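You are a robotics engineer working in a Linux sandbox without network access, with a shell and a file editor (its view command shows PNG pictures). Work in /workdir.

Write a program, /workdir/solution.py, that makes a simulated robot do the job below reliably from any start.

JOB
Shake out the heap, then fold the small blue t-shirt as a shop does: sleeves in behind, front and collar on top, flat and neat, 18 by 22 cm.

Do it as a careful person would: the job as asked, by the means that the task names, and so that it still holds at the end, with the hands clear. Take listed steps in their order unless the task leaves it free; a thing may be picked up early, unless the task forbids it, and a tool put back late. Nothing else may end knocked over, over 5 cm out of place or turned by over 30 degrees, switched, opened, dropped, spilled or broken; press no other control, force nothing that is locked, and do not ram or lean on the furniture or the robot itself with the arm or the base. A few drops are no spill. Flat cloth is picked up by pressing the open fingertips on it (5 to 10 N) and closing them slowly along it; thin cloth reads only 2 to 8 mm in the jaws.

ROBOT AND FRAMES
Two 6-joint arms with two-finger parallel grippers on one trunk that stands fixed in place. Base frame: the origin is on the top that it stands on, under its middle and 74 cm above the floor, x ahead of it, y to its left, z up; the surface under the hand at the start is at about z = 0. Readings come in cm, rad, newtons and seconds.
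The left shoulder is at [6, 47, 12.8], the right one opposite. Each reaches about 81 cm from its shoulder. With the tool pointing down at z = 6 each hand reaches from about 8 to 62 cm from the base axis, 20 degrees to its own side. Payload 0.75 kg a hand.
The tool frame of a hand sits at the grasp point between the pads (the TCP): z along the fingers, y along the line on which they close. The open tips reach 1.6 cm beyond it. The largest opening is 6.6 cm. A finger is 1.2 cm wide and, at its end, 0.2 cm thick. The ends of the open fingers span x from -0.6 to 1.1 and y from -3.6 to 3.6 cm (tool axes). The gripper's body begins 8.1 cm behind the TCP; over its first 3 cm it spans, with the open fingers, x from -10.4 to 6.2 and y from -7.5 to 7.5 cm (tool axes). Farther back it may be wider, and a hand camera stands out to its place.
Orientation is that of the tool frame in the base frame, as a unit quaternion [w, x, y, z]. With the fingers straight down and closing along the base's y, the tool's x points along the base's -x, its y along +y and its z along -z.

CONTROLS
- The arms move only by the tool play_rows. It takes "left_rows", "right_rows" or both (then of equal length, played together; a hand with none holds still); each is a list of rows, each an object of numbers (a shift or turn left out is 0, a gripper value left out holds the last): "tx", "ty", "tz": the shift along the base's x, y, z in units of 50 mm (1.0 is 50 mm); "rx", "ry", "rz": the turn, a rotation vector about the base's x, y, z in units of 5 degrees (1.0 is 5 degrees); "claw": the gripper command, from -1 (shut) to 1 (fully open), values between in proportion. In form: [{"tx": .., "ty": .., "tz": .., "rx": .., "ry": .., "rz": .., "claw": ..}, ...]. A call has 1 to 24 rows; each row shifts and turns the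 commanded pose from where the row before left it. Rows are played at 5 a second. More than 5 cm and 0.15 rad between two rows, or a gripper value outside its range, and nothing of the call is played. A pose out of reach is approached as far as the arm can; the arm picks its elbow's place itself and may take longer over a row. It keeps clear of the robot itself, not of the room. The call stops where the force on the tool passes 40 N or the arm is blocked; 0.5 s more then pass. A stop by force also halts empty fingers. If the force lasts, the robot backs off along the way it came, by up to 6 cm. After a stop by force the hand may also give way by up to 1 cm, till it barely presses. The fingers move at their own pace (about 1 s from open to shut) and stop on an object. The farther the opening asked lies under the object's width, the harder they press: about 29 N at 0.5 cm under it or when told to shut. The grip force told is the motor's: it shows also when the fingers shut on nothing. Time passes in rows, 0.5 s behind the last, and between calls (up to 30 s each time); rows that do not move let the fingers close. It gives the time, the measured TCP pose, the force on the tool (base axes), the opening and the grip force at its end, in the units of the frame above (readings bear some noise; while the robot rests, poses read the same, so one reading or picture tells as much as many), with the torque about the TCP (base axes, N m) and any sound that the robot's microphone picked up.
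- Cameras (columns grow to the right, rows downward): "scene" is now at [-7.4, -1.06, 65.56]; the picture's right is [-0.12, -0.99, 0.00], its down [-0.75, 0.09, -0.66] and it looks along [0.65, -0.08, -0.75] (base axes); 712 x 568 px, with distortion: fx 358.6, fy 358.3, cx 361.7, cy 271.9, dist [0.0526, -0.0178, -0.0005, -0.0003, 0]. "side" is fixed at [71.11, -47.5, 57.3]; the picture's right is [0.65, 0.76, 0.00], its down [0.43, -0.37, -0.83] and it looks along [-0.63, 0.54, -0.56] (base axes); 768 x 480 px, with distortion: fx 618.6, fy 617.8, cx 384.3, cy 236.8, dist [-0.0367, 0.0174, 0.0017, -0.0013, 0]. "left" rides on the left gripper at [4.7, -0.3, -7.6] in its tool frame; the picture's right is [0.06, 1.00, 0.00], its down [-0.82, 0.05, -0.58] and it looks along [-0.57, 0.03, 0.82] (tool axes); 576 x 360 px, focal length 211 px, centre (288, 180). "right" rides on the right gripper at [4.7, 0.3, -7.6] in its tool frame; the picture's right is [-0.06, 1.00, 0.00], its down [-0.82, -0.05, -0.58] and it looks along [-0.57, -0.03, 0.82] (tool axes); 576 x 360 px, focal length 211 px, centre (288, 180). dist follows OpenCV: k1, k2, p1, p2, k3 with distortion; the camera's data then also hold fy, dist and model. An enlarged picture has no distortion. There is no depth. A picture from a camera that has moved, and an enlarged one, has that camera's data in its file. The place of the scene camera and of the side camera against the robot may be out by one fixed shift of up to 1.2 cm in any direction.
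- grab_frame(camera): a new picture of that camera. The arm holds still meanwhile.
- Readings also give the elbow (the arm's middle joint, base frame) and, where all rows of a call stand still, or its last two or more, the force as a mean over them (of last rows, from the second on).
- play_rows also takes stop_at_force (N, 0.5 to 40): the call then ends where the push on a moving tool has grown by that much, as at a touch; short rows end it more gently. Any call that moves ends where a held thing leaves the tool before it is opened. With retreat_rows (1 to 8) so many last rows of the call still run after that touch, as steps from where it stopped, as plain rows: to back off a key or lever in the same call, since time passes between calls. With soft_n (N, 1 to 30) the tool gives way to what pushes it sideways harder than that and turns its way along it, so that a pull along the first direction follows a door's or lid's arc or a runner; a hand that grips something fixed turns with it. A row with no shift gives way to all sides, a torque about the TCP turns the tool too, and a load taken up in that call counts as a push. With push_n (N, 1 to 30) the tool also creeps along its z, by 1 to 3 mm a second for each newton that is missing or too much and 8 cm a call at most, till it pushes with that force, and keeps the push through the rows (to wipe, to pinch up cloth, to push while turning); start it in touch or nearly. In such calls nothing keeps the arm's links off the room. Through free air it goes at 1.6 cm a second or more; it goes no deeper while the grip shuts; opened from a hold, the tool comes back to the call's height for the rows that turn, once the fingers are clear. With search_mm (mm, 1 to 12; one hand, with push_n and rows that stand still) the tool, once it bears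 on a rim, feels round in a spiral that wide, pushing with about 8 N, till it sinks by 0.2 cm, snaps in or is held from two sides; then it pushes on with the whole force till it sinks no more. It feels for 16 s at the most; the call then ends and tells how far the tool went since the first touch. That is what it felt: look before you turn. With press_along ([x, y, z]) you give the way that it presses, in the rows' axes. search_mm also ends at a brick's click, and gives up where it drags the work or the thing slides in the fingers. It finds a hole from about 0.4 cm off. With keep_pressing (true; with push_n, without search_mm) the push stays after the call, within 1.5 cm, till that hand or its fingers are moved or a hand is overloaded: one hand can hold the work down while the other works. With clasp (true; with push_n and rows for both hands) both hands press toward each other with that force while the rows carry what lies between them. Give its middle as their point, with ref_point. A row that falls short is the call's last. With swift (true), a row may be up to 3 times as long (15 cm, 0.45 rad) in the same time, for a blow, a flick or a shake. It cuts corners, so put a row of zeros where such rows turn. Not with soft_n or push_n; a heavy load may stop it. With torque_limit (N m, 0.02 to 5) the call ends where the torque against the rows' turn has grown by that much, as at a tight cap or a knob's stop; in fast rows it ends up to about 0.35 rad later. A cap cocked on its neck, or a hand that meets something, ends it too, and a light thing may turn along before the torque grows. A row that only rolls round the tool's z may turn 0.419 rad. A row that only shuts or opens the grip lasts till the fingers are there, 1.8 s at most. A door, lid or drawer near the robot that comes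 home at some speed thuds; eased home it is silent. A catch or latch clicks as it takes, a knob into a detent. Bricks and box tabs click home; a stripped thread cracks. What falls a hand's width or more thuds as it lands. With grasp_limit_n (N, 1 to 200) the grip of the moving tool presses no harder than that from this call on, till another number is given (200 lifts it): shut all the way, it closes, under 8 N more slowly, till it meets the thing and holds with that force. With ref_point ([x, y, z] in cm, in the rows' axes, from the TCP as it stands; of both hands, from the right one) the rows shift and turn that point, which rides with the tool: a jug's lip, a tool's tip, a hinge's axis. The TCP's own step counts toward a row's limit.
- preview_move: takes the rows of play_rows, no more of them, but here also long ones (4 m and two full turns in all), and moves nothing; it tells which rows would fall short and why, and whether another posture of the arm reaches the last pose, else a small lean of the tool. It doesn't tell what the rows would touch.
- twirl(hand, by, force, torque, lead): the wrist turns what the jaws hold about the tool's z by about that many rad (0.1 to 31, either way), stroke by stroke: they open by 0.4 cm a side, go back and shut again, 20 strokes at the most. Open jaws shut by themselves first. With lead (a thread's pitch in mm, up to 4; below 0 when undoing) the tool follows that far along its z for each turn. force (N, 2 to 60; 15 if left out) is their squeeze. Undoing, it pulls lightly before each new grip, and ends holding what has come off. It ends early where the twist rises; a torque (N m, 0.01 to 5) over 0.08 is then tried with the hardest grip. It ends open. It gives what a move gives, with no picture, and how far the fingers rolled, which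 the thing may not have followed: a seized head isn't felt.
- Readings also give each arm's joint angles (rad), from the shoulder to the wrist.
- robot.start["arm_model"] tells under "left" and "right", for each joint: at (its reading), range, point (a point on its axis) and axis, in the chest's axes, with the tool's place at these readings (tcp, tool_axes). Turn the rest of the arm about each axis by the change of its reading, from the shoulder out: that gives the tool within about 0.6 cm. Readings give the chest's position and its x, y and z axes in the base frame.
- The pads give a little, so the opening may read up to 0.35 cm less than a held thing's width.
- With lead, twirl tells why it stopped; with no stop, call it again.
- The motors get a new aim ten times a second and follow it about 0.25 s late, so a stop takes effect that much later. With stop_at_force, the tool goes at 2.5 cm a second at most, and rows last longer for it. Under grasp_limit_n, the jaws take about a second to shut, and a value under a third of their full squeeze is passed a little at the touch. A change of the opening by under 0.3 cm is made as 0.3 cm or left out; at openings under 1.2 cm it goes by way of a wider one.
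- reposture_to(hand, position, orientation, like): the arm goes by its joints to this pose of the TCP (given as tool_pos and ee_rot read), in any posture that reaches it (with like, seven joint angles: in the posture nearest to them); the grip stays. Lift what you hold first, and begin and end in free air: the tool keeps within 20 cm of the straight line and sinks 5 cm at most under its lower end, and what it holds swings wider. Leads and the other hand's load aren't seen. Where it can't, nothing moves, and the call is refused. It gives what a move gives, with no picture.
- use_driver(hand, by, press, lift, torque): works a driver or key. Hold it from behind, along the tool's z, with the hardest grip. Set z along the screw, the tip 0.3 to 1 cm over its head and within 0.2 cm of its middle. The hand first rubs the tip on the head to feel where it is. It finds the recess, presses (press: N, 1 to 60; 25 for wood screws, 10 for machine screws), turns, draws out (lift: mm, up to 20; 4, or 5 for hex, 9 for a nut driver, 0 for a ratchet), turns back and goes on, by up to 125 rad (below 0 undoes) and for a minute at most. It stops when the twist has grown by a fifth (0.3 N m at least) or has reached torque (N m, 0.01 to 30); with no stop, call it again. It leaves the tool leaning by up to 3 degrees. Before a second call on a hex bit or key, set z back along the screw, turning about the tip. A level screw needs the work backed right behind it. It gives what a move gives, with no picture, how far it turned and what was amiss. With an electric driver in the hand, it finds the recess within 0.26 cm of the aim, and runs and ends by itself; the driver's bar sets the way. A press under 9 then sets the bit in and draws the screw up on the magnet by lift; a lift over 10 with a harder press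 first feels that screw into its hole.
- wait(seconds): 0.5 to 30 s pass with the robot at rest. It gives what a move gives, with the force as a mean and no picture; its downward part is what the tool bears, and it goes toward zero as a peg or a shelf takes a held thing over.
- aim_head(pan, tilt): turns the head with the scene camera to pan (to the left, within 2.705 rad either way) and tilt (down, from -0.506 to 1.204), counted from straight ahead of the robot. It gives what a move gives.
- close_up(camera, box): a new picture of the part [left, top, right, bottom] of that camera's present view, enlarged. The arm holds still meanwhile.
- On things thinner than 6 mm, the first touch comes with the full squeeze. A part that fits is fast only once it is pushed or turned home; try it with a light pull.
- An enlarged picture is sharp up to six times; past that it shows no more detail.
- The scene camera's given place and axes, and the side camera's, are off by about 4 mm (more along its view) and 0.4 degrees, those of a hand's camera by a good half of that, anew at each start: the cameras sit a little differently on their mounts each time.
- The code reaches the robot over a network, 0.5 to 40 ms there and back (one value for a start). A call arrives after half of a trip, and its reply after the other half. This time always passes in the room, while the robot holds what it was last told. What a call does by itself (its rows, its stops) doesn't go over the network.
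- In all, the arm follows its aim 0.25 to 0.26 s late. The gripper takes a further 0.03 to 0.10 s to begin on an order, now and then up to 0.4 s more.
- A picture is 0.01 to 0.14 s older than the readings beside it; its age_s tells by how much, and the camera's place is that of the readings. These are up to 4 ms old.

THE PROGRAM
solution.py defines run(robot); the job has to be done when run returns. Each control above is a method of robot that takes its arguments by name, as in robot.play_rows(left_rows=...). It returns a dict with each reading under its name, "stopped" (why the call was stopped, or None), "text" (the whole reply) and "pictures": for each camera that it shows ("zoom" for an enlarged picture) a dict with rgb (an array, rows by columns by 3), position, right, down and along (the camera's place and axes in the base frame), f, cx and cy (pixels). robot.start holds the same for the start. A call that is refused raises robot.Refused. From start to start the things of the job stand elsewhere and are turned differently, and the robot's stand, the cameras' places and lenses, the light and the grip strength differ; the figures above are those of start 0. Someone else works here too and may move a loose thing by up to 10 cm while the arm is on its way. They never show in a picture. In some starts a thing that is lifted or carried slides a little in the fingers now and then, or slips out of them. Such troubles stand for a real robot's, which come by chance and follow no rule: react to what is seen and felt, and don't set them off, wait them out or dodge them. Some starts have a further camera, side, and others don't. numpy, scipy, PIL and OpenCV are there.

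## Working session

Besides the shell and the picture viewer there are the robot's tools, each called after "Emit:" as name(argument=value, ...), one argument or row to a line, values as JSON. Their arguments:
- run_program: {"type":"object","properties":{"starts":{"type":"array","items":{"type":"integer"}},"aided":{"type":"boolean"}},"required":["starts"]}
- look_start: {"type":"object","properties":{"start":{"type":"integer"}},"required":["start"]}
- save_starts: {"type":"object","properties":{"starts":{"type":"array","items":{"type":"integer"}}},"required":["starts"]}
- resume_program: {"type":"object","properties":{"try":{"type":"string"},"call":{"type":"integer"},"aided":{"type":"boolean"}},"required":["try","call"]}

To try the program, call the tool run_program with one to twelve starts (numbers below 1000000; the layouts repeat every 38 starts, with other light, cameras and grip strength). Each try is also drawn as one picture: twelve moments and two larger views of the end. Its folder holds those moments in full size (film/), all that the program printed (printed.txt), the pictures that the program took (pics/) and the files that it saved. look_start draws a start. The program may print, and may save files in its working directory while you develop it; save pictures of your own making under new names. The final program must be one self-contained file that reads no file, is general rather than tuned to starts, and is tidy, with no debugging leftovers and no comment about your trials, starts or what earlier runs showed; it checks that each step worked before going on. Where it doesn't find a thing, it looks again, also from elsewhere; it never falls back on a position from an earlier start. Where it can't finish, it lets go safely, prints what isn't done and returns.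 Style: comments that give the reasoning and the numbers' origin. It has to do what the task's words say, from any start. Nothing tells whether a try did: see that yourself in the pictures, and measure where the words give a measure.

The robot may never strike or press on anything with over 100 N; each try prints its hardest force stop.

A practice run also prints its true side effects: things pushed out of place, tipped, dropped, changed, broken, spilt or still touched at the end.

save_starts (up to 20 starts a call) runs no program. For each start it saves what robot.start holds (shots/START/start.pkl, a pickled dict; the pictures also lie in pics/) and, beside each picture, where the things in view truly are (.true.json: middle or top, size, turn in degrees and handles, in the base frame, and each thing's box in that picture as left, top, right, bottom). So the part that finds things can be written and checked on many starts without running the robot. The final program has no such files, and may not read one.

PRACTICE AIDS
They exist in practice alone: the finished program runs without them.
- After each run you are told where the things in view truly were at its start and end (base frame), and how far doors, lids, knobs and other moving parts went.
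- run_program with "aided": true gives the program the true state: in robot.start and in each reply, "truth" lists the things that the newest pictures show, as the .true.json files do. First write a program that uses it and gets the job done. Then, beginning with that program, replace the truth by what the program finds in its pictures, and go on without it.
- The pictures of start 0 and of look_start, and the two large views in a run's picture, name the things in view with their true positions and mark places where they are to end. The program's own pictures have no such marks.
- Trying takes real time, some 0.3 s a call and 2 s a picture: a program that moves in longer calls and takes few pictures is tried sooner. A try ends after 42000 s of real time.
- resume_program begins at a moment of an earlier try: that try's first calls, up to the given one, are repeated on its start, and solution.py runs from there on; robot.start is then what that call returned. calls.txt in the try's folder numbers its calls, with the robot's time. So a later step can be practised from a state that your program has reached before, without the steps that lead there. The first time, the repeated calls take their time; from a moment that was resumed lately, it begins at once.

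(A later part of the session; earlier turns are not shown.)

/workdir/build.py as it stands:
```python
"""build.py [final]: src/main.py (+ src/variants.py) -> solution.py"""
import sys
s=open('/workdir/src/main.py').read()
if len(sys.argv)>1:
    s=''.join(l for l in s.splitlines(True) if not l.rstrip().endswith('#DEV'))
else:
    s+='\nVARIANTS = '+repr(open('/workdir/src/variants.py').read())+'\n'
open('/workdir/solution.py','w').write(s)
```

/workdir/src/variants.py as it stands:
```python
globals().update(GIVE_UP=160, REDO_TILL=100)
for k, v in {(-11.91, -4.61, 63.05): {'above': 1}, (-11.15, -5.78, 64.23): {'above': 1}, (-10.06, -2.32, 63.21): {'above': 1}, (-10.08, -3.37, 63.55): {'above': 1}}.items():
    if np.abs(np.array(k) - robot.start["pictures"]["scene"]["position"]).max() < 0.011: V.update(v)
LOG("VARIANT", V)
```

```bash
cd /workdir && sed -n 420,900p src/main.py
```

```text
        return shot


# ---------------------------------------------------------------- seeing

# The cloth lies on a known plane, so pictures are resampled onto a grid on the table and measured in cm.
CELL = 0.2  # about one pixel of the scene camera
GRID = lattice(np.arange(-12, 75, CELL), np.arange(-50, 50, CELL))
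NAP = 0.5 * UP  # the height of an edge of lying cloth
PRINT = 30.0  # cm2, the red print on the shirt's chest, which tells its front from its back


def project(shot, points):
    """The pixels of these points, by OpenCV's lens model; the clipping keeps points out of view out of the picture."""
    rays = points - np.asarray(shot["position"], float)
    depth = np.maximum(rays @ shot["along"], 1e-2)
    x, y = np.clip(rays @ shot["right"] / depth, -2, 2), np.clip(rays @ shot["down"] / depth, -2, 2)
    if shot.get("dist") is not None:
        k1, k2, p1, p2, k3 = shot["dist"]
        r2 = np.minimum(x * x + y * y, 2.5)
        stretch = 1 + k1 * r2 + k2 * r2**2 + k3 * r2**3
        x, y = (x * stretch + 2 * p1 * x * y + p2 * (r2 + 2 * x * x),
                y * stretch + p1 * (r2 + 2 * y * y) + 2 * p2 * x * y)
    return np.stack([shot["f"] * x + shot["cx"], shot.get("fy", shot["f"]) * y + shot["cy"]], -1)


def sample(shot, points):
    """The colours at these points, with the camera's grain smoothed out."""
    pixels = project(shot, points).astype(np.float32)
    return cv2.remap(cv2.GaussianBlur(shot["rgb"], (0, 0), 0.6), pixels[..., 0], pixels[..., 1], cv2.INTER_LINEAR)


def largest(mask):
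    labels, count = ndimage.label(mask)
    return labels == 1 + np.argmax(np.bincount(labels.ravel())[1:]) if count else mask


def is_blue(colours):
    """Blue leads red by 30 %, or by 42 levels where bright light pales it: more than a colour cast gives to grey."""
    r, g, b = np.moveaxis(colours.astype(float), -1, 0)
    return (b - r > np.minimum(0.3 * b + 4, 42)) & (g > r) & (b > g)


def is_bare(colours):
    """Wood or floor: bright and not bluish, or brown even in deep shadow, where cloth is black or blue."""
    r, _, b = np.moveaxis(colours.astype(float), -1, 0)
    return (r > 45) & (r >= 0.95 * b) | (r > b + 8)


View = namedtuple("View", "cloth front bare")


def see(shot, points=GRID + NAP):
    """What the picture shows at these points: the shirt, its red print, and what is surely not shirt."""
    colours = sample(shot, points)
    blue = ndimage.binary_opening(is_blue(colours))
    shirt = largest(ndimage.binary_closing(blue, iterations=2))
    hull = np.zeros(shirt.shape, np.uint8)
    if shirt.any():
        cv2.fillConvexPoly(hull, cv2.convexHull(cv2.findNonZero(shirt.astype(np.uint8))), 1)
    # Wood in the cloth's shadow is reddish too, but darker than the print, and has much less blue than green.
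    r, g, b = np.moveaxis(colours.astype(float), -1, 0)
    bright = r > 0.7 * b[shirt].sum() / max(shirt.sum(), 1)
    red = (r - g > np.minimum(0.4 * r + 6, 45)) & (r > b + 30) & (b > g - 10) & bright
    front = ndimage.binary_opening(red) & (hull > 0)
    shirt = ndimage.binary_fill_holes(largest(shirt | ndimage.binary_closing(shirt | front, iterations=2)))
    return View(shirt, front & shirt, ~shirt & is_bare(colours))


def area(mask):
    return mask.sum() * CELL**2


def covers(mask, points):
    """Which of these points lie on a mask of the grid."""
    cells = np.round((points - GRID[0, 0])[..., :2] / CELL).astype(int)
    return mask[tuple(np.moveaxis(np.clip(cells, 0, np.array(mask.shape) - 1), -1, 0))]


class Table:
    """The straight edges of the table ahead of the robot; it may be shorter than the shirt, or stand askew."""

    def __init__(self, shot):
        # Rays fan out from the post. The wood ends where a ray first turns darker or less red, by 4 % a cell.
        rays = flat(np.radians(np.arange(-62, 63)))[:, None] * np.arange(12, 85, CELL)[:, None]
        colour = sample(shot, rays).astype(float)
        unknown = ndimage.binary_dilation((colour.max(-1) == 0) | covers(see(shot).cloth, rays), np.ones((3, 21)))
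        slope = ndimage.gaussian_filter1d(np.log(colour + 10), 1.2, axis=1, order=1)
        step = (np.maximum(-slope[..., 0], 1.5 * (slope[..., 2] - slope[..., 0])) > 0.04) & ~unknown
        hits = rays[np.arange(len(rays)), np.minimum(step.argmax(1) + 1, rays.shape[1] - 1)][step.any(1)]
        self.bias = np.zeros(3)
        self.edges, normals = [(flat(0.0), 85.0)], flat(np.radians(np.arange(-100, 100, 0.5)))
        # An edge is a line through ten hits or more with fewer beyond it, which a shadow's rim is not.
        rest = hits
        while len(rest) >= 10:
            offsets = normals @ rest.T
            near = abs(offsets[:, :, None] - offsets[:, None, :]) < 2 * CELL
            which, through = np.unravel_index(np.argmax(near.sum(-1) * (offsets > 25)), offsets.shape)
            on_line = near[which, through]
            if on_line.sum() < 10:
                break
            distance = offsets[which][on_line].mean()
            if (hits @ normals[which] > distance + 1.5).sum() < on_line.sum():
                self.edges.append((normals[which], distance))
            rest = rest[abs(offsets[which] - distance) > 1]

    def margin(self, points):
        """How far these points lie inside the nearest edge."""
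        return np.min([distance - (points - self.bias) @ normal for normal, distance in self.edges], 0)


Corner = namedtuple("Corner", "point inward sharp")


def corners(mask):
    """The outline's convex corners, 3 cm apart or more. sharp is 0 on a straight edge and 0.25 at a right angle."""
    # Blurred to a pinch's size, the mask is as full on its outline as the angle there is wide.
    soft = cv2.GaussianBlur(mask.astype(np.float32), (0, 0), 1.4 / CELL)
    slope = np.stack([*np.gradient(soft), np.zeros_like(soft)], -1)
    lines = cv2.findContours(mask.astype(np.uint8), cv2.RETR_EXTERNAL, cv2.CHAIN_APPROX_NONE)[0]
    if not lines:
        return []
    columns, rows = max(lines, key=len)[:, 0].T
    sharp = ndimage.gaussian_filter1d(0.53 - soft[rows, columns].astype(float), 1, mode="wrap")
    peaks = (sharp == ndimage.maximum_filter1d(sharp, int(6 / CELL), mode="wrap")) & (sharp > 0.05)
    return [Corner(GRID[r, c], unit(slope[r, c]), s) for r, c, s in zip(rows[peaks], columns[peaks], sharp[peaks])]


def outermost(mask, near, direction, radius):
    """The point of the mask that lies farthest in that direction, within the radius of a place."""
    points = GRID[mask]
    points = points[norm(points - level(near, 0)) < radius]
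    if not len(points):
        raise Mishap("the cloth is not where it was expected")
    return points[np.argmax(points @ direction)]


def misfit(mask, start, end):
    """How badly the line from start to end fits the outline, with the cloth on its left (0: well, 2: not at all)."""
    along = start + np.linspace(0.15, 0.95, 25)[:, None, None] * (end - start)
    aside = np.array([1.0, 1.6, 2.2])[:, None] * np.cross(UP, unit(end - start))
    return 1 - covers(mask, along + aside).mean() + covers(mask, along - aside).mean()


def hems(mask):
    """Frames of the outline's stretches that look like the hem, best first, each with its left and right corner.

    The hem is straight, as long as the body is wide (less its wrinkles), and a seam leaves each end about square.
    """
    found = []
    tips = [c.point for c in corners(mask) if c.sharp > 0.1]
    for left in tips:
        for right in tips:
            span = norm(left - right)
            if not BODY - 7 < span < BODY + 2:
                continue
            frame = Frame((left + right) / 2, wrap(bearing(left - right) - np.pi / 2))
            seams = 11 * flat(frame.angle + np.radians(np.arange(-21, 22, 3)))
            fault = (misfit(mask, left, right) + min(misfit(mask, left + seam, left) for seam in seams)
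                     + min(misfit(mask, right, right + seam) for seam in seams))
            # Cloth drawn toward the robot has straight sides anyway, so a hem that lies sideways must fit better.
            if fault < (0.2 if abs(frame.u[0]) > 0.5 else 0.05):
                found.append((fault + 0.02 * abs(span - BODY), frame, (left, right)))
    return [f[1:] for f in sorted(found, key=lambda f: f[0])]


def edge_line(shot, frame, side, first, last):
    """(w at u = 0, slope) of the cloth's edge on one side between two u; None if under 3 cm of it are in plain view."""
    us, ws = np.arange(-4, LENGTH + 4, CELL), side * np.arange(-26, 26, CELL)
    colours = sample(shot, frame.at(*mesh(us, ws), NAP[2]))
    cloth, bare = ndimage.binary_opening(is_blue(colours), iterations=2), is_bare(colours)
    index = len(ws) - 1 - cloth[:, ::-1].argmax(1)
    beyond = np.minimum(index[:, None] + np.arange(3, 6), len(ws) - 1)
    good = cloth.any(1) & np.take_along_axis(bare, beyond, 1).all(1) & (us > first) & (us < last)
    if good.sum() < 3 / CELL:
        return None
    us, ws = us[good], ws[index[good]] + side * CELL / 2
    # Bulges of over 0.5 cm lose their weight, and the 100 cm2 keep a short stretch from giving a wild slope.
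    weights = np.ones(len(us))
    for _ in range(5):
        middle = np.average(us, weights=weights), np.average(ws, weights=weights)
        slope = (weights * (us - middle[0]) * (ws - middle[1])).sum() / ((weights * (us - middle[0])**2).sum() + 100)
        line = np.array([middle[1] - slope * middle[0], slope])
        weights = 1 / (1 + ((ws - line[0] - slope * us) / 0.5)**2)
    return line


# ---------------------------------------------------------------- handling the cloth

TOP = 47.0  # from this height the shirt's length hangs free
PARK = {h: np.array([27.0, 35.0 * SIDE[h], 19.0]) for h in HANDS}  # beside the sleeves, out of the head's way
AHEAD = (0, 0.85)  # the head's pan and tilt that show the table from the post to beyond the shirt
SHUT = dict.fromkeys(HANDS, 0.0)
Held = namedtuple("Held", "point offset")  # the pinched spot as the head sees it, and from there to the hand's tip


class Hold:
    """The hands that hold the shirt, and how they stand to the line between them."""

    def __init__(self, rig, angle):
        self.hands = [h for h in HANDS if rig.holds(h)]
        if not self.hands:
            raise Mishap("the shirt is not in the fingers")
        left, right = rig.tip(self.hands[0]), rig.tip(self.hands[-1])
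        self.span = self.pinched = norm(left - right)  # pinched stays; span grows as the cloth is pulled taut
        self.height = (left[2] + right[2]) / 2
        self.frame = Frame((left + right) / 2, wrap(bearing(left - right) - np.pi / 2) if self.span else angle)
        self.yaws = {h: split(h, rig.tip(h), rig.turn(h))[2] - self.frame.angle for h in self.hands}

    def at(self, frame, u, z):
        """The hands' places with the held line across a frame; a single hand keeps to its own side."""
        return {h: frame.at(u, SIDE[h] * max(self.span / 2, 5), z) for h in self.hands}

    def path(self, start, end, heights):
        """Places for the hands while the held line slides and turns from one frame to the other."""
        steps = []
        for t in np.linspace(0, 1, 9)[1:]:
            between = Frame(start.origin * (1 - t) + end.origin * t, start.angle * (1 - t) + end.angle * t)
            steps.append(self.at(between, 0, heights(t)))
        return {h: [step[h] for step in steps] for h in self.hands}

    def turns(self, frame, u, z, lean):
        """Turns that keep the cloth untwisted as far as the wrists allow, the fingers leaning toward the collar."""
        tips, wishes = self.at(frame, u, z), {}
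        for h, tip in tips.items():
            yaw = heading(h, tip) + np.clip(self.yaws[h] + frame.angle - heading(h, tip), -1.7, 1.7)
            wishes[h] = spin(-lean * frame.w) @ join(yaw * UP)
        return plan_carry(tips, wishes, shy=0.1)  # these moves are quick, and some end beside the post


class Bench:
    """Looking at the cloth, pinching it and letting it go."""

    def __init__(self, robot):
        self.rig = Rig(robot)
        self.shot = self.view = None  # the head's last look
        self.table = self.place = None  # place: the frame in which the shirt is to be spread
        self.released = []  # where the hands last let go
        self.errors = []  # the scene camera's bias, as each hand's camera has found it

    def survey(self):
        """Find the table's edges and the best place on it for the spread shirt."""
        self.park()
        self.rig.head(*AHEAD)
        self.table = Table(self.rig.picture())
        self.choose_place()
        LOG("table", [(round(float(np.degrees(bearing(n))), 1), round(float(d), 1)) for n, d in self.table.edges])  #DEV

    def choose_place(self):
        """Weigh the hem's room before the post against the arms' reach and the shirt's room on the table."""
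        places = lattice(np.arange(5.5, 16, 0.5), np.arange(-7, 8)).reshape(-1, 3)
        # Nearer than 13 cm to the post the hands must lean to reach the hem, and nearer than 10.5 they get cramped.
        cost = 0.6 * np.maximum(13 - places[:, 0], 0)**2 + 16 * np.maximum(10.5 - places[:, 0], 0)
        for side in (1, -1):
            # Hem corner (by the other hand), cuff, cuff when folded, shoulder; upright, a hand reaches 59 cm.
            for u, w, hand in ((1.5, 15, -1), (CUFF, 23, 1), (CUFF, -4, 1), (40, 7.5, 1)):
                reach = norm((places + [u, side * w, 0] - SHOULDER[HAND[side * hand]])[:, :2])
                cost += np.maximum(reach - 59, 0)**2 / 20
            # A cuff over the edge does little harm, the shoulders over it take a step more.
            for u, w, weight in ((CUFF, 23, 1), (LENGTH, 8, 6)):
                cost += weight * np.maximum(1.5 - self.table.margin(places + [u, side * w, 0]), 0)**2
        cost *= 1 + 0.01 * abs(places[:, 1])  # a step off the middle must gain more than an edge's misread slant gives
        self.place = Frame(places[np.argmin(cost)], 0)
        LOG("place", self.place.origin, cost.min(), "bias", self.rig.bias)  #DEV

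    def look(self, least=100):
        """The shirt's mask; even heaped it covers over 100 cm2. If it is not ahead, the head looks about."""
        if self.errors:
            self.rig.bias = self.table.bias = np.median(self.errors, 0)
            self.choose_place()
        for elsewhere in (None, (0.5, 1.0), (-0.5, 1.0), (0, 1.2)):
            if elsewhere:
                self.rig.head(*elsewhere)
            self.shot = self.rig.picture()
            self.view = see(self.shot)
            if elsewhere:
                self.rig.head(*AHEAD)
            if area(self.view.cloth) > least:
                LOG("look area", area(self.view.cloth), "fish", area(self.view.front))  #DEV
                return self.view.cloth
        raise Mishap("the shirt is not in sight")

    def realign(self, hand, grip, learn):
        """The shift after which the hand's own camera sees the same outline round the grip as the head did.

        That camera shares the soft arm's errors with the fingers, so it shows where they will really land.
        """
        def square(cells):
            return lattice(*[np.arange(-cells, cells + 1) * CELL] * 2)

        # A pattern of 5 cm round the grip is sought up to 3 cm off, the sum of the cameras' and the arm's errors.
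        near, shifts = square(25), square(15)
        view = see(self.rig.picture(hand), level(grip.point, 0) + NAP + square(25 + 15))
        pattern = (2.0 * covers(self.view.cloth, grip.point + near) - 1) * np.exp(-(norm(near) / 3.5)**2)
        seen = view.cloth.astype(np.float32) - view.bare
        score = cv2.matchTemplate(seen, pattern.astype(np.float32), cv2.TM_CCORR)
        score /= cv2.matchTemplate(abs(seen), abs(pattern).astype(np.float32), cv2.TM_CCORR) + 50
        # A straight edge fits all along itself; the small cost of a shift settles that.
        best = np.unravel_index(np.argmax(score - 0.012 * norm(shifts)**2), score.shape)
        LOG("realign", hand, grip.point, shifts[best], float(score[best]))  #DEV
        if learn and score[best] > 0.8:
            self.errors.append(self.rig.bias + shifts[best])
        return shifts[best]

    def nearest_tip(self, hand, grip):
        """The most pointed free end that the hand's own camera sees near the grip.

        A heap is too high for its outline to look alike from two sides, so it cannot be realigned.
        """
        view = see(self.rig.picture(hand))
        heap = largest(ndimage.binary_opening(~view.bare, iterations=2) & (norm(GRID - grip.point) < 16))
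        tips = [c for c in corners(heap) if norm(c.point - grip.point) < 8
                and covers(view.cloth, c.point + c.inward) and self.table.margin(c.point) > 0]
        if not tips:
            return grip
        best = max(tips, key=lambda c: 30 * c.sharp - norm(c.point + 2.0 * c.inward - grip.point))
        LOG("tip", hand, grip.point, "->", best.point, best.sharp)  #DEV
        return tip_grip(best, 2.0, grip.opening)

    def was_moved(self, grips):
        """Whether cloth now lies near the grips where the last look showed bare table."""
        near = np.any([norm(GRID - g.point) < 12 for g in grips.values()], 0)
        bare = ndimage.binary_erosion(self.view.bare, iterations=7)  # 1.4 cm are within realign's range
        return area(near & bare & is_blue(sample(self.rig.picture(), GRID + NAP))) > 8

    def pinch(self, grips, heap=False):
        """Pinch the cloth with each hand of grips; what each holds, or None if one stays empty."""
        rig, hover = self.rig, 8.0 if heap else 4.0  # just above the cloth, where the hand's camera sees the spot
        turns = rig.plan(grips)[1]
        LOG("pinch", {h: np.round(g.point[:2], 1).tolist() for h, g in grips.items()}, "cost", 0)  #DEV
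        if turns is None:
            raise Mishap("the cloth is out of reach")
        LOG("  turns", {h: np.degrees(split(h, grips[h].point, turns[h])).round().tolist() for h in grips})  #DEV
        aims, shifts, errors, empty = dict(grips), dict.fromkeys(grips, np.zeros(3)), {}, list(grips)

        def at(z):
            return {h: spot_of(aims[h], turns[h]) + z * UP for h in empty}

        legs = [Leg(FREE, at(hover + 6), turns, {h: g.opening for h, g in grips.items()}), Leg(3.0, at(hover))]
        if any(rig.tip(h)[2] < 12 for h in grips):  # a low hand first rises out of the cloth
            legs.insert(0, Leg(2.5, {h: rig.tip(h) + 7 * UP - 2 * rig.turn(h)[:, 2] for h in grips}))
        rig.move(*legs)
        if any(norm(rig.tip(h) - aim) > 4 for h, aim in at(hover).items()):
            raise Mishap("a hand did not get to the cloth")
        if self.was_moved(grips):
            raise Mishap("the shirt was moved")
        if heap:
            better = {h: self.nearest_tip(h, g) for h, g in grips.items()}
            grips = better if rig.plan(better)[1] else grips
        # A pinch misses where it lands short or only one fingertip presses. So each new try goes farther in, presses
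        # longer and tilts the hand one way or the other, by the 6 degrees that it may be off.
        for attempt, tilt in enumerate((0, 0.12, -0.1)):
            for h in empty:
                grip = grips[h]
                if not heap:
                    shifts[h] = self.realign(h, grip, learn=not attempt)
                errors.setdefault(h, shifts[h])  # what a later shift adds is cloth that the missed pinch has pushed
                aims[h] = grip._replace(point=grip.point + shifts[h] + 0.7 * attempt * grip.inward,
                                        finger=grip.finger + 0.3 * attempt * unit(grip.finger))
            legs = []
            cramped = any(gap(spheres(h, aim, turns[h]), FIXTURES) < 0.5 for h, aim in at(0).items())
            if cramped or heap and not attempt:
                better = rig.plan({h: aims[h] for h in empty})[1]
                LOG("replan", better is not None)  #DEV
                if better is None:
                    raise Mishap("the cloth is out of reach")
                turns.update(better)
                legs.append(Leg(FREE, at(hover), turns))
            tilted = {h: spin(np.copysign(1, turns[h][:, 1] @ aims[h].finger) * tilt * np.cross(turns[h][:, 1], UP))
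                      @ turns[h] for h in empty}
            rig.move(*legs, Leg(2.5, at(2.6), tilted), Leg(1.0, at(0.7)))  # the hand sags up to 1 cm: slow at the end
            rig.press(empty, 6, 4 + 3 * attempt, shut=True)  # the sheet's 5 to 10 N, as friction adds some
            empty = [h for h in empty if not rig.holds(h)]
            if not empty:
                return {h: Held(rig.tip(h) + finger_of(aims[h], turns[h]) - shifts[h],
                                errors[h] + max(rig.tip(h)[2], 0) * UP) for h in grips}
            LOG("EMPTY", empty)  #DEV
            wider = {h: grips[h].opening + 0.6 * (attempt + 1) for h in empty}
            rig.move(Leg(3.0, {h: rig.tip(h) + 7 * UP for h in empty}, None, wider),
                     Leg(3.0, {h: rig.tip(h) + 5 * UP for h in empty}))
        return None

    def park(self, hands=HANDS, onward=None):
        """Draw the fingers back along their own line, so that no cloth comes along, and take the hands aside.

        onward: a stroke that a hand makes first, to lay down the end that it held.
        """
        rig = self.rig
        for _ in range(2):
            first, back = {}, {}
            for h in hands:
                for share in (1, 0.5, 0):  # more nearly straight up where the post is in the way
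                    first[h] = rig.tip(h) + share * (onward or {}).get(h, 0)
                    back[h] = first[h] - 4 * rig.turn(h)[:, 2] * [share, share, 1]
                    if gap(spheres(h, back[h], rig.turn(h)), FIXTURES) > SLACK:
                        break
            legs = [Leg(2.0, back), Leg(FAST, {h: level(back[h], max(back[h][2], 10)) for h in hands}),
                    Leg(FREE, {h: PARK[h] for h in hands}, {h: join(heading(h, PARK[h]) * UP) for h in hands})]
            if onward:
                legs.insert(0, Leg(1.5, first))
            if rig.move(*legs):
                break
            onward = None

    def park_idle(self, hold):
        """Take a hand that holds nothing out of the way; the list of such hands."""
        idle = [h for h in HANDS if h not in hold.hands]
        self.rig.release(idle)
        if any(norm(self.rig.tip(h) - PARK[h]) > 4 for h in idle):
            self.park(idle)
        return idle

    def let_go(self, onward=None):
        """Open both hands and park them. A shirt held aloft is first laid down, well away from the table's edge."""
        rig, place = self.rig, self.place
        for _ in range(3):
            if any(rig.holds(h) and rig.tip(h)[2] > 12 for h in HANDS):
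                LOG("ALOFT")  #DEV
                hold, onward = Hold(rig, place.angle), None
                self.park_idle(hold)
                rig.move(Leg(FAST, hold.at(place, 16, TOP), hold.turns(place, 16, TOP, 0.7), SHUT),
                         Leg(FAST, hold.at(place, 8, 5), hold.turns(place, 8, 5, 0.4)))
        self.released = [level(rig.tip(h), 0) for h in HANDS]
        rig.release(HANDS, 2.0 if onward else 3.0)
        if any(norm(rig.tip(h) - PARK[h]) > 4 for h in HANDS):
            self.park(HANDS, onward)


# ---------------------------------------------------------------- shaking out

# sag: of the upper edge; length, aside: where the lowest end is; front: the print shows; square: as from the hem.
Hang = namedtuple("Hang", "sag length aside front square")


class Shaking(Bench):
    """From a heap to a shirt that lies flat on its face at its place."""

    def __init__(self, robot):
        super().__init__(robot)
        self.flings = 0  # since the last package
        self.mishaps = 0  # since the last fling
        self.turned_up = 0.0  # by how much the spread shirt is shortened at its hem

    def choose_tips(self, mask):
        """Grips on two ends of the heap that are pointed, far apart and not those just held; on one if need be."""
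        rig = self.rig
        tips = [c for c in corners(mask) if self.table.margin(c.point + 2 * c.inward) > 1]
        grips = [tip_grip(c, 2.0, 5.0) for c in tips]
        # Worth is counted in cm of span: a right angle is worth 10, an awkward pose costs 3 a unit.
        worth = [40 * min(c.sharp, 0.27) + 0.5 * min([25] + [norm(c.point - p) for p in self.released]) for c in tips]
        pairs = sorted(((worth[i] + worth[j] + min(norm(a.point - b.point), 34), i, j)
                        for i, a in enumerate(tips) for j, b in enumerate(tips)
                        if norm(a.point - b.point) > 13 and bearing(a.point - b.point) > 0), reverse=True)
        best = (-np.inf, None)
        for value, i, j in pairs[:12]:
            if value > best[0]:
                in_file = abs(unit(tips[i].point - tips[j].point)[1]) < 0.3  # then either hand can take either end
                for left, right in ((i, j), (j, i))[:1 + in_file]:
                    both = {"left": grips[left], "right": grips[right]}
                    best = max(best, (value - 3 * rig.plan(both)[0], both), key=lambda b: b[0])
        if best[1] is None:
            singles = [(w - 3 * rig.plan({h: g})[0], {h: g}) for w, g in zip(worth, grips) for h in HANDS]
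            best = max([best] + singles, key=lambda b: b[0])
        if best[1] is None:
            raise Mishap("no end of the shirt is in reach")
        return best[1]

    def hem_grips(self, frame, ends, swap):
        """Grips over the hem, a finger's width from its corners; with swap, the shirt will be turned over."""
        grips = {}
        for side, end in zip((1, -1), ends):
            hand, out = HAND[-side if swap else side], side * frame.w
            # At the shirt's place the arms head 1.2 rad inward.
            later = wrap(self.place.angle - frame.angle - np.pi * swap) + heading(hand, end) + 1.2 * SIDE[hand]
            grips[hand] = edge_grip(end - 1.2 * out, frame.u, 2.0, frame.u - 0.5 * out, later)
        return grips

    def choose_hem(self, mask):
        """Grips on a hem that shows and can be brought round without crossing the arms, or None."""
        for frame, ends in hems(mask):
            if min(self.table.margin(np.array(ends))) < 0.5:
```

```bash
cd /workdir && sed -n 900,1364p src/main.py
```

```text
            if min(self.table.margin(np.array(ends))) < 0.5:
                continue
            for swap in (True, False) if area(self.view.front) > PRINT / 4 else (False, True):
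                grips = self.hem_grips(frame, ends, swap)
                if abs(wrap(self.place.angle - frame.angle - np.pi * swap)) < 1.9 and self.rig.plan(grips)[1]:
                    return grips
        return None

    def room(self, aside):
        """How far ahead of the shirt's place there is table for a bundle 16 cm wide."""
        us = np.arange(15, 42.0)
        inside = np.minimum(*[self.table.margin(self.place.at(us, aside + w)) for w in (8, -8)]) > 2.5
        return us[inside].max(initial=15)

    def hanging(self, hold):
        """How the cloth hangs from the hands."""
        middle = np.mean([self.rig.tip(h) for h in hold.hands], 0)
        drops, ws = np.arange(-2, middle[2] + 2, CELL), np.arange(-30, 30, CELL)
        view = see(self.rig.picture(), middle + ws[:, None] * self.place.w - drops[:, None, None] * UP)
        centre, rows = view.cloth[:, abs(ws) < 2].any(1), np.flatnonzero(view.cloth.any(1))
        if not centre.any():
            return Hang(0.0, LENGTH, 0.0, False, False)
        length, front = drops[rows[-1]], area(view.front) > PRINT / 4
        if front:  # below the hem the print lies level, in the middle and 25 cm down; below a side it stands on end
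            down, across = np.nonzero(view.front)
            square = abs(ws[across].mean()) < 5 and drops[down].mean() > 19.5 and across.std() > 0.75 * down.std()
        else:  # the shoulders make a broad lower end; so does the hem below the cuffs, which is a wider, shorter hang
            broad = area(view.cloth[drops > length - 8]) / 8 > BODY / 2 - 1
            square = broad and hold.span < BODY - 2 and length > LENGTH - 5
        return Hang(drops[centre.argmax()], length, ws[view.cloth[rows[-1]]].mean(), front, square)

    def hang_up(self, by_hem, shake):
        """Lift the shirt by what the hands hold, shake it if asked, and pull it taut; (the hold, how it hangs)."""
        rig, place = self.rig, self.place
        hold = Hold(rig, place.angle)
        idle = self.park_idle(hold)
        # It hangs over the table, should it slip, and in the head's view. From one hand it hangs longer.
        u, top = min(20 if by_hem else 28, self.room(0) - 3), TOP + 6 * len(idle)
        path = hold.path(hold.frame, Frame(place.at(u, 0), place.angle),
                         lambda t: hold.height + (top - hold.height) * t**0.7)
        legs = [Leg(6, path, hold.turns(place, u, top, 0.7), SHUT)]
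        if shake:  # two jerks down and up, in rows nearly as long as swift allows
            legs += [Leg(14, hold.at(place, u + ahead, top + z)) for ahead, z in ((4, -7), (-2, 2), (4, -7), (0, 0))]
        rig.move(*legs)
        for tries in (2, 1, 0):
            if not all(rig.holds(h) for h in hold.hands):
                LOG("SLIP")  #DEV
                return self.hang_up(by_hem, False)
            if tries == 2:
                rig.wait(1.0)  # about one swing of the cloth
            hang = self.hanging(hold)
            span = norm(rig.tip(hold.hands[0]) - rig.tip(hold.hands[-1]))
            LOG("hang span", span, "sag", hang.sag, "length", hang.length, "aside", hang.aside, "fish", hang.front, "square", hang.square)  #DEV
            # The length of a parabola with that sag; the hem's is known.
            taut = min(np.hypot(span, 2.3 * max(hang.sag, 0)), 44)
            if by_hem:
                taut = BODY - 1.5 if hang.sag > 1.5 and tries == 2 else 0
            if idle or not tries or taut < span + SLACK:
                break
            hold.span = taut + 0.5
            rig.move(Leg(3, hold.at(place, u, top), hold.turns(place, u, top, 0.7)))
        return hold, hang

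    def lay_out(self, hold, hang):
        """Set the lowest end down far out and draw the rest toward the robot, sinking as fast; the hands keep hold."""
        place = self.place
        high = float(np.clip(hang.length, 18, TOP + 2)) + 3
        run = min(high + 3, self.room(hang.aside))
        low = np.clip(high - 0.92 * run, 2, 14)  # on a short table, cloth held higher would hide the end from the head
        self.rig.move(Leg(FAST, hold.at(place, run, high), hold.turns(place, run, high, 0.6)),
                      Leg(5.5, hold.at(place, 2, low), hold.turns(place, 2, low, 0.4)))

    def regrasp(self, mask, age):
        """Keep one grip, and take the end that lies farthest from it with the other hand; the grips' new ages.

        What hung lowest is a true corner of the shirt, so this leads to the corners of the hem in a few rounds.
        """
        rig, options = self.rig, []
        for corner in corners(mask):
            ahead = self.place.of(corner.point)[0]
            if ahead > 11 and self.table.margin(corner.point + corner.inward) > 0:  # clear of the holding hands
                for hand in [h for h in HANDS if not rig.holds(h)] or HANDS:
                    apart = norm(corner.point - level(rig.tip(HAND[-SIDE[hand]]), 0))
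                    # A grip that has lasted two rounds, or holds a thick bunch, is the one to give up.
                    stale = 30 * (age[hand] >= 2) + 25 * max(rig.width(hand) - 0.5, 0)
                    worth = ahead + 0.6 * apart + 30 * min(corner.sharp, 0.25) + stale
                    options.append((worth, hand, tip_grip(corner, 1.7, 4.4)))
        if not options:
            raise Mishap("the shirt shows no free end")
        options = sorted(options, key=lambda o: -o[0])[:5]
        _, hand, grip = max(options, key=lambda o: o[0] - 3 * rig.plan({o[1]: o[2]})[0])
        LOG("regrasp", hand, grip.point)  #DEV
        rig.release([hand])
        self.pinch({hand: grip})
        return {h: 0 if h == hand else age[h] + 1 for h in HANDS}

    def turn_round(self, hold):
        """The back faces the robot: lay the hem down a quarter turned; grips to take it up with the hands swapped."""
        LOG("TURN")  #DEV
        rig = self.rig
        far = self.table.margin(np.zeros(3)) - 4
        hold.span = min(hold.span, far - 11)  # the hem must fit between the post and the table's edge
        x = min(28.0, far - hold.span / 2)
        side = max((1, -1), key=lambda s: self.table.margin(np.array([x + hold.span / 2, 20.0 * s, 0])))
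        frame = Frame((x, -5.0 * side), side * np.pi / 2)
        path = hold.path(Hold(rig, 0).frame, Frame(frame.at(22, 0), frame.angle), lambda t: TOP - 12 * t * t)
        low, end = hold.at(frame, 9, 8), hold.at(frame, 0, 1.3)
        rig.move(Leg(FAST, path, hold.turns(frame, 22, TOP - 12, 0.3)),
                 Leg(FAST, {h: [low[h], end[h]] for h in HANDS}, hold.turns(frame, 0, 1.3, 0.3)))
        self.let_go()
        mask = self.look()
        zoom(self)  #DEV
        ends = [outermost(mask, end[h], SIDE[h] * frame.w - frame.u, 6) for h in HANDS]
        return self.hem_grips(frame, ends, swap=True)

    def fling(self, hold):
        """Swing the shirt out by its hem and draw it back, so that it settles flat, the collar first."""
        rig, place = self.rig, self.place
        taut = norm(rig.tip("left") - rig.tip("right"))
        hold.span = min(hold.span, taut) + 0.5
        self.flings, self.mishaps = self.flings + 1, 0
        # Out by the shirt's length, then down at 45 degrees, on which cloth is laid without being dragged or heaped.
        rig.move(Leg(13, hold.at(place, 45, TOP), hold.turns(place, 45, TOP, 0.7)),
                 Leg(9, hold.at(place, 33, 36)),
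                 Leg(6, hold.at(place, 13, 12.5), hold.turns(place, 2, 1.3, 0.65)),
                 Leg(4, hold.at(place, 2, 1.3)))
        # A stretched hem would snap aside like a rubber band, as one hand always lets go a little before the other.
        hold.span = max(hold.pinched + 0.5, taut - 1.5)
        if norm(rig.tip("left") - rig.tip("right")) > hold.span + 1.5:
            rig.move(Leg(1.5, hold.at(place, 2, 1.6)))
        # Cuffs that hang over the table's edge cannot be pinched. Then the hem is drawn on and up till it nearly
        # touches the post, which brings in 6.5 cm of cloth, and that slack is turned up onto the back.
        self.turned_up = 6.5 if self.table.margin(place.at(CUFF, 0)) < 0 else 0.0
        if self.turned_up:
            LOG("TURNUP")  #DEV
            rig.move(Leg(3, hold.at(place, -2, 10), hold.turns(place, -2, 10, 0.3)),
                     Leg(2.5, hold.at(place, 3, 6)), Leg(2.5, hold.at(place, 8, 1.8), hold.turns(place, 8, 1.8, 0)))

    def shake_out(self, mask, frame):
        """Work from any two ends toward the hem's corners, and fling the shirt out by these.

        frame: where the hem is known to lie, or None.
        """
        hem, age, turned = self.choose_hem(mask), dict.fromkeys(HANDS, 0), False
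        if hem is None and frame:
            ends = [outermost(mask, frame.at(0, side * BODY / 2), side * frame.w - frame.u, 6) for side in (1, -1)]
            hem = self.hem_grips(frame, ends, swap=False)
        if hem is None:
            LOG("== tips")  #DEV
            self.pinch(self.choose_tips(mask), heap=True)
        for step in range(15):
            if not hem and (step > 11 or self.rig.now["t"] > GIVE_UP):  # so long a tangle is better begun afresh
                break
            if hem:
                LOG("== hem")  #DEV
                self.rig.release(HANDS)
                self.pinch(hem)
                age = dict.fromkeys(HANDS, 0)
            hold, hang = self.hang_up(bool(hem), shake=bool(hem) or step == 0)
            # Grips and curls take up to a fifth of the shirt's length and two fifths of the hem's.
            if hang.length > 0.8 * LENGTH and hold.span > 0.6 * BODY:
                if hang.front and hang.square:
                    self.fling(hold)
                    self.let_go()
                    return
                if not hang.front and (hang.square or hem and not turned):
                    hem, turned = self.turn_round(hold), True
                    continue
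            self.lay_out(hold, hang)
            mask, turned = self.look(least=20), False  # the hands may hide most of it
            zoom(self)  #DEV
            hem = None if hem else self.choose_hem(mask)  # an edge that only looked like the hem would show again
            if hem is None:
                age = self.regrasp(mask, age)
        raise Mishap("the hem was not found")


# ---------------------------------------------------------------- folding

SEAM, FOLD = 21, 36  # up to which u a side is straight: an open one below its sleeve, a folded one below the shoulder


class Folding(Shaking):
    """From the spread shirt to the package."""

    def __init__(self, robot):
        super().__init__(robot)
        self.packages = 0

    def edge(self, frame, side, first, last):
        line = edge_line(self.shot, frame, side, first, last)
        if line is None:
            raise Mishap("the shirt's edges are hidden")
        return line

    def squared(self, frame, sides):
        """(frame, width, length): laid along the edges on these sides (side -> last u), from the hem's middle."""
        points = GRID[self.view.cloth]
        for _ in range(2):
            us, ws = frame.of(points)
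            hem = np.percentile(us, 1)
            frame = Frame(frame.at(hem, np.median(ws[us < hem + 20])), frame.angle)
            slope = np.mean([self.edge(frame, side, 3, last)[1] for side, last in sides.items()])
            frame = Frame(frame.origin, frame.angle + slope)
        us, ws = frame.of(points)
        left, right = (self.edge(frame, side, 3, SEAM) @ [1, 12] for side in (1, -1))  # in the stretch's middle
        hem = np.median([us[abs(ws - w) < 0.5].min(initial=9) for w in np.linspace(right + 2, left - 2, 9)])
        return Frame(frame.at(hem, (left + right) / 2), frame.angle), left - right, us.max() - hem

    def depth(self, frame):
        """How far from the hem the folded sides are borne by the table."""
        us = np.arange(10, 60, CELL)
        return us[np.minimum(*[self.table.margin(frame.at(us, w)) for w in (8, -8)]) > 0].max(initial=10)

    def overhang(self, frame):
        """How much of the spread shirt hangs over the table's edge."""
        return max(LENGTH - self.turned_up - self.depth(frame), 0)

    def spread(self, mask):
        """(the frame of a shirt whose lower body lies flat, or None; whether all of it is fit to fold)."""
        try:
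            frame, width, length = self.squared(self.place, {1: SEAM, -1: SEAM})
        except Mishap:
            return None, False
        # The body's shape, less 2 cm all round, must be covered as far as it is on the table; the shoulders slope.
        us, ws = mesh(np.arange(2, 39, 0.5), np.arange(-14, 14.1, 0.5))
        body = covers(mask, frame.at(us, ws)) | (self.table.margin(frame.at(us, ws)) < 1)
        low, high = body[us < 20].mean(), body[(us > 20) & (us < 40.5 - 0.5 * abs(ws))].mean()
        LOG("spread?", frame.origin, np.degrees(frame.angle), "width", width, "length", length, "low", low, "high", high, "sleeves", np.array([(side * frame.of(GRID[mask])[1]).max() for side in (1, -1)]))  #DEV
        if not (BODY - 3.5 < width < BODY + 2 and low > 0.97 and length > min(33, self.depth(frame) - 2)):
            return None, False
        in_reach = abs(frame.angle - self.place.angle) < 0.25 and norm(frame.origin - self.place.origin) < 6
        whole = length > min(LENGTH - 3.5, self.depth(frame) - 1) and high > 0.95
        for side in (1, -1):
            # A sleeve that does not show may lie under the chest, and would end on top. Three flings would free it.
            shows = (side * frame.of(GRID[mask])[1]).max() > width / 2 + 1.2
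            whole &= shows or self.flings > 2 or self.table.margin(frame.at(30, side * 19)) < 1
        return frame, in_reach and whole and area(self.view.front) < PRINT / 6 and self.mishaps < 2

    def fold_line(self, frame, side, first):
        """(distance from the frame's axis at the hem, slope) of the line on which a side is to be folded."""
        # The strip gets 18 cm wide where it is halved, and a little wider above, so that the upper half hides the
        # lower. Shoulders that hang over the table's edge flare by themselves, so there it is kept narrower.
        strip = np.array([WIDE - 1.4, 0.055 - 0.005 * self.overhang(frame)])
        if not first:
            return strip + side * self.edge(frame, -side, 1, FOLD)
        # The collar's two corners show where the middle is up there. Lifting the side draws the shirt 0.8 cm after it.
        tips = [frame.of(c.point) for c in corners(self.view.cloth)]
        collar = [w for u, w in tips if u > LENGTH - 5 and abs(w) < WIDE / 2]
        LOG("collar", np.array(collar))  #DEV
        return strip / 2 + [0.8, side * np.mean(collar) / LENGTH if len(collar) == 2 else 0]

    def side_grips(self, frame, width, side):
        """Grips on a side: its own hand takes the cuff, the other one reaches across to the seam by the hem."""
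        mask, out = self.view.cloth, side * frame.w
        seam = edge_line(self.shot, frame, side, 1, 12)
        corner = outermost(mask, frame.at(0, side * width / 2), out - frame.u, 6)
        on_table = mask & (self.table.margin(GRID) > 0.8)
        about = frame.at(min(CUFF - self.turned_up, self.depth(frame)), side * (width / 2 + 4))
        cuff = outermost(on_table, about, out + 0.15 * frame.u, 9)
        # Grips are 2 cm deep, since more cloth beyond the fingers would stay doubled; a narrow cuff needs 0.7 more.
        sleeve = side * frame.of(cuff)[1] > width / 2 + 3
        grips = {HAND[side]: edge_grip(cuff - 0.5 * frame.u, -out, 2.0 + 0.7 * sleeve, -out)}
        depth = 3.3 if self.turned_up else 2.0  # the cloth under a turned-up hem has to be caught too
        if V.get("above"): depth = 2.0  #DEV
        for up in (2.0, 3.0, 4.0, 5.0, 6.0):  # as near the hem as the post allows
            u = frame.of(corner)[0] + up
            if V.get("above"): u = 6 + up  #DEV
            edge = corner + up * frame.u if seam is None else frame.at(u, seam @ [1, u])
            grips[HAND[-side]] = edge_grip(edge, -out, depth, 0.3 * frame.u - out)
            if self.rig.plan(grips)[1]:
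                break
        return grips

    def fold_side(self, frame, side, first):
        """Fold one side with its sleeve onto the back; the new frame."""
        rig = self.rig
        frame, width, _ = self.squared(frame, {1: SEAM, -1: SEAM} if first else {-side: FOLD})
        out, near, far = side * frame.w, HAND[-side], HAND[side]
        goal = self.fold_line(frame, side, first)
        held = self.pinch(self.side_grips(frame, width, side))
        if not held:
            raise Mishap("the side was not caught")
        # Each spot goes to its mirror image, less the 0.9 cm that the round of the fold takes up. The line's slant
        # puts the cuff's as much toward the collar, which also keeps the seam taut, so that the side turns as one.
        # The arch is lower than a half circle so that it does not tug; the hand at the hem leans as the cloth turns.
        arcs, wishes = {}, {}
        for h, height, onward, lean in ((near, 1.8, 0.0, 0.6), (far, 2.4, 0.9, 0.0)):
            u, w = frame.of(held[h].point)
            end = frame.at(u + onward, side * (2 * goal @ [1, u] - side * w + 0.9), height) + held[h].offset
            arcs[h] = arch(rig.tip(h), end, 0.38)
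            wishes[h] = spin(side * lean * frame.u) @ join(split(h, rig.tip(h), rig.turn(h)) * UP)
        ends = {h: arcs[h][-1] for h in HANDS}
        rig.move(Leg(3.0, {near: arcs[near] + 1.8 * UP, far: arcs[far] + 0.8 * UP}, plan_carry(ends, wishes), SHUT))
        if not all(rig.holds(h) for h in HANDS):
            raise Mishap("the side slipped out of the fingers")
        if self.overhang(frame) > 1:  # a shoulder over the table's edge only follows a cuff drawn toward the hem
            ends[far] = ends[far] - 0.4 * self.overhang(frame) * frame.u
            rig.move(Leg(1.5, ends))
        # The hands set the cloth down. Where the shoulder stands out, the cuff is drawn on by about twice as much.
        for _ in range(2):
            us, ws = frame.of(GRID[see(rig.picture()).cloth])
            spare = (side * ws - goal[0] - goal[1] * us)[us > min(30, self.depth(frame) - 5)].max(initial=0) - CELL
            LOG("fold", "goal", goal, "spare", spare)  #DEV
            ends[far] = level(rig.tip(far) - out * np.clip(1.8 * spare, 0, 4.5), ends[far][2])
            rig.move(Leg(1.5, ends))
            if spare < 1:
                break
        self.let_go({near: -3 * out})
        mask = self.look()
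        zoom(self)  #DEV
        frame, width, _ = self.squared(frame, {side: FOLD} if first else {1: FOLD, -1: FOLD})
        stray = (side * frame.of(GRID[mask])[1]).max() - width / 2
        LOG("side done: width", width, "stray", stray, "lines", edge_line(self.shot, frame, 1, 1, 36), edge_line(self.shot, frame, -1, 1, 36))  #DEV
        if max(abs(width - ((BODY + WIDE) / 2 if first else WIDE - 1)), stray) > 4:  # half of a flap's width
            raise Mishap("the side did not stay folded")
        return frame

    def haul_in(self, frame, width, travel):
        """Draw shoulders that hang over the table's edge onto the table, the slack into a pleat; the length now."""
        rig, depth = self.rig, self.depth(frame)
        u = min(depth - 3.2, max(1.5 * travel + 4, 16))  # the pleat's three layers need room between hands and hem
        grips = {h: Grip(frame.at(u, SIDE[h] * (width / 2 - 1.3)), frame.angle, -SIDE[h] * frame.w, 3.8) for h in HANDS}
        if not self.pinch(grips):
            raise Mishap("the sides were not caught")
        # Lifted first, the lower part comes away from the post and then folds over, instead of being shoved at it.
        lift = min(travel + 2, 9) * UP
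        steps = np.array([lift, lift - travel / 2 * frame.u, 2.5 * UP - travel * frame.u])
        rig.move(Leg(3.0, {h: rig.tip(h) + steps for h in HANDS}, None, SHUT))
        self.let_go()
        mask = self.look()
        length = frame.of(GRID[mask])[0].max()
        zoom(self)  #DEV
        LOG("hauled: length", length, "depth", depth)  #DEV
        if area(mask & (self.table.margin(GRID) < 0)) > 15:  # a hanging end shows as a rim of 1 cm or more
            raise Mishap("the shoulders still hang over the table's edge")
        return length

    def fold_across(self, frame):
        """Carry the shoulders over onto the hem, which turns the front and the collar up; the strip's frame."""
        rig = self.rig
        frame, width, length = self.squared(frame, {1: FOLD, -1: FOLD})
        slack, overhang = 0, self.overhang(frame)
        if overhang > 1:  # the outer fingertip needs table beyond the shoulder
            length = self.haul_in(frame, width, max(overhang - 0.5, 2))
            slack = LENGTH - 0.5 - length  # with what is turned up, since the collar will land that far beyond it
        grips = {}
        for h in HANDS:  # 3 cm deep, so that the folded side and its sleeve are caught too
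            out = SIDE[h] * frame.w
            corner = outermost(self.view.cloth, frame.at(length - 3, SIDE[h] * width / 2), frame.u + 1.4 * out, 7)
            corner = corner - 1.2 * out
            corner -= max(-self.table.margin(corner), 0) * frame.u
            grips[h] = edge_grip(corner, -frame.u, 3.0, -frame.u - 0.5 * out)
        held = self.pinch(grips)
        if not held:
            raise Mishap("the shoulders were not caught")
        # First the strip is pulled out: any pleat opens, and the hem leaves the post by up to 9 cm (the arms' reach),
        # so that the package lies free and on the table. A pleat leaves a kink, which gives way by some 15 % of it.
        pull = 1.15 * slack + np.clip(min(14.5 - frame.origin @ frame.u, self.depth(frame) - LONG + 0.5), 0, 9)
        # The upper half is to be LONG; the round of this thick fold and the give of the grips take up 2.9 cm.
        crease = length - LONG - 2.9 - 0.045 * slack
        spots = {h: frame.of(held[h].point) for h in HANDS}
        # The hands part a little to smooth the chest, but not beyond the package's corners.
        part = np.clip(WIDE / 2 - 0.3 - (spots["left"][1] - spots["right"][1]) / 2, -0.6, 0.6)
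        starts, arcs = {}, {}
        for h, (u, w) in spots.items():
            starts[h] = rig.tip(h) + pull * frame.u + (1.5 + 0.15 * slack) * UP
            end = frame.at(2 * crease - u + pull, w + part * SIDE[h], 2.0) + held[h].offset
            arcs[h] = arch(starts[h], end, 0.25)  # low, so that the sleeves do not fall out
        LOG("across: length", length, "spots", np.array(list(spots.values())), "part", part, "pull", pull, "hem", frame.origin)  #DEV
        wishes = {h: spin(-0.7 * frame.w) @ rig.turn(h) for h in HANDS}  # the fingers turn over with the cloth
        rig.move(Leg(3.0, starts, None, SHUT), Leg(3.5, arcs, plan_carry({h: arcs[h][-1] for h in HANDS}, wishes)))
        if not all(rig.holds(h) for h in HANDS):
            raise Mishap("a shoulder slipped out of the fingers")
        self.let_go()
        return frame

    def outline(self, frame):
        """(the frame at the middle of the smallest rectangle round the package, its width, its length, the view)."""
        self.look()
        zoom(self)  #DEV
        view = see(self.shot, GRID + 1.5 * UP)  # the package's outline lies at half its height
        frames = [Frame(frame.origin, frame.angle + a) for a in np.radians(np.arange(-20, 21, 2))]
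        boxes = [np.percentile(f.of(GRID[view.cloth]), [0.5, 99.5], axis=1) for f in frames]
        frame, box = min(zip(frames, boxes), key=lambda b: np.ptp(b[1], axis=0).prod())
        length, width = np.ptp(box, axis=0) / 0.99
        return Frame(frame.at(*box.mean(0)), frame.angle), width, length, view

    def pat(self, frame):
        """Press the package flat with the open fingertips: by the fold, where it is highest, then over the sleeves."""
        rig = self.rig
        frame, width, length, _ = self.outline(frame)
        LOG("BEFORE", width, length)  #DEV
        for hands, back, aside in ((["right"], 6, 0), (HANDS, 4.5, 6), (HANDS, 13, 6)):
            spots = {h: frame.at(length / 2 - back, SIDE[h] * aside) for h in hands}
            turns = rig.plan({h: Grip(spots[h], frame.angle, frame.u, 5.0) for h in hands})[1]
            if turns:
                if rig.move(Leg(FREE, {h: spots[h] + 8 * UP for h in hands}, turns, dict.fromkeys(hands, 5.0)),
                            Leg(2.5, {h: spots[h] + 1.8 * UP for h in hands})):
                    rig.press(hands, 8, 6)
                rig.move(Leg(3, {h: rig.tip(h) + 8 * UP for h in hands}))
        self.park()

    def flaws(self, frame):
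        """What is wrong with the package. The bounds widen with each one, as folding anew has its own risks."""
        _, width, length, view = self.outline(frame)
        LOG("RESULT", width, length, "fill", area(view.cloth) / width / length, "fish", area(view.front), "post", norm(GRID[view.cloth]).min())  #DEV
        if "side" in self.rig.robot.start["pictures"]: self.rig.robot.grab_frame(camera="side")  #DEV
        ease = 1 + 0.3 * self.packages
        self.packages, self.flings = self.packages + 1, 0
        off = max(abs(width - WIDE), abs(length - LONG))
        # The collar's notch and the sloping shoulders leave some 4 % of the rectangle empty.
        checks = {f"it measures {width:.1f} by {length:.1f} cm": off < 1.5 * ease,
                  "its outline is not square": area(view.cloth) / (width * length) > 1 - 0.07 * ease,
                  "its front is not on top": area(view.front) > PRINT / 2,
                  "it touches the post": norm(GRID[view.cloth]).min() > FIXTURES[0, 3]}
        return [flaw for flaw, passed in checks.items() if not passed]

    def do(self):
        """Work till the shirt is folded or the time is up; what is still amiss."""
        self.survey()
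        flaws = ["it is not shaken out"]
        for _ in range(40):
            mask = self.look()
            zoom(self)  #DEV
            frame, ready = self.spread(mask)
            if self.rig.now["t"] > GIVE_UP + 40 * ready:  # a shirt that has just been spread is still folded
                break
            flaws = ["it is not folded"]
            try:
                if not ready:
                    # A fling that went wrong has still left the hem at its place: worth one more before starting anew.
                    self.shake_out(mask, frame or (self.place if self.flings % 2 and not self.mishaps else None))
                    continue
                LOG("== fold")  #DEV
                frame = self.fold_side(frame, 1, first=True)
                frame = self.fold_side(frame, -1, first=False)
                frame = self.fold_across(frame)
                self.pat(frame)
                flaws = self.flaws(frame)
                LOG("FLAWS", flaws)  #DEV
                if not flaws or self.rig.now["t"] > REDO_TILL:
                    break
            except (Mishap, self.rig.robot.Refused) as mishap:
                LOG("MISHAP", mishap)  #DEV
                flaws.append(str(mishap))
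                self.mishaps += 1
                self.let_go()
        return flaws


def zoom(job):  #DEV
    uv = project(job.shot, GRID[job.view.cloth]); lo, hi = uv.min(0) - 15, uv.max(0) + 15  #DEV
    job.rig.robot.close_up(camera="scene", box=[float(max(lo[0], 0)), float(max(lo[1], 0)), float(min(hi[0], 711)), float(min(hi[1], 567))]); job.rig.n += 1  #DEV
def run(robot):
    exec(VARIANTS, globals(), {"robot": robot})  #DEV
    job = Folding(robot)
    try:
        flaws = job.do()
    except (Mishap, robot.Refused) as mishap:  # the shirt is lost from sight, or the arms cannot be parked
        flaws = [str(mishap)]
        job.rig.release(HANDS)
    except Exception:  #DEV
        import traceback; LOG(traceback.format_exc()); flaws = ["crash"]  #DEV
    print("Not done: " + "; ".join(flaws) + "." if flaws else "The shirt is shaken out and folded.")
```

```bash
cd /workdir && cp src/main.py src/main_022b.py && grep -v 'V.get("above")' src/main_022b.py > src/main.py && echo 'globals().update(GIVE_UP=160, REDO_TILL=100)' > src/variants.py && python3 build.py && P=runs/010_start119/pics; timeout 500 python3 fake.py $P/004_scene.png $P/101_scene.png $P/106_scene.png $P/121_scene.png $P/138_scene.png $P/153_scene.png -- $P/101_scene.png 2>&1 | tail -5; grep -E "MISHAP|Traceback|RESULT|FLAWS" /tmp/log.txt | tail -5
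python3 build.py final && python3 -m py_compile solution.py && grep -nE "LOG|zoom|DEV|\bV\b|self\.n\b" solution.py; awk 'length>120' solution.py | wc -l; wc -l solution.py; sed -n 12,24p solution.py; tail -16 solution.py; python3 -m pyflakes solution.py 2>&1 | head
```

```text
Not done: it measures 20.8 by 20.4 cm.
MISHAP the cloth is not where it was expected
RESULT 20.83 20.44 fill 0.94 fish 38.56 post 7.6
FLAWS ['it measures 20.8 by 20.4 cm']
0
1308 solution.py
from collections import namedtuple

import cv2
import numpy as np
from scipy import ndimage
from scipy.spatial.transform import Rotation

# The shirt's measures when flat. From the hem, its armpits are at 26 and its cuffs' tips at CUFF, 24 off the middle.
BODY, LENGTH, CUFF = 31.5, 43.5, 32.0
WIDE, LONG = 18.0, 22.0  # the package asked for
REDO_TILL, GIVE_UP = 480, 740  # s; one round of shaking out and folding takes about 170

HANDS = ("left", "right")
                    break
            except (Mishap, self.rig.robot.Refused) as mishap:
                flaws.append(str(mishap))
                self.mishaps += 1
                self.let_go()
        return flaws


def run(robot):
    job = Folding(robot)
    try:
        flaws = job.do()
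    except (Mishap, robot.Refused) as mishap:  # the shirt is lost from sight, or the arms cannot be parked
        flaws = [str(mishap)]
        job.rig.release(HANDS)
    print("Not done: " + "; ".join(flaws) + "." if flaws else "The shirt is shaken out and folded.")
python3.13: No module named pyflakes
```

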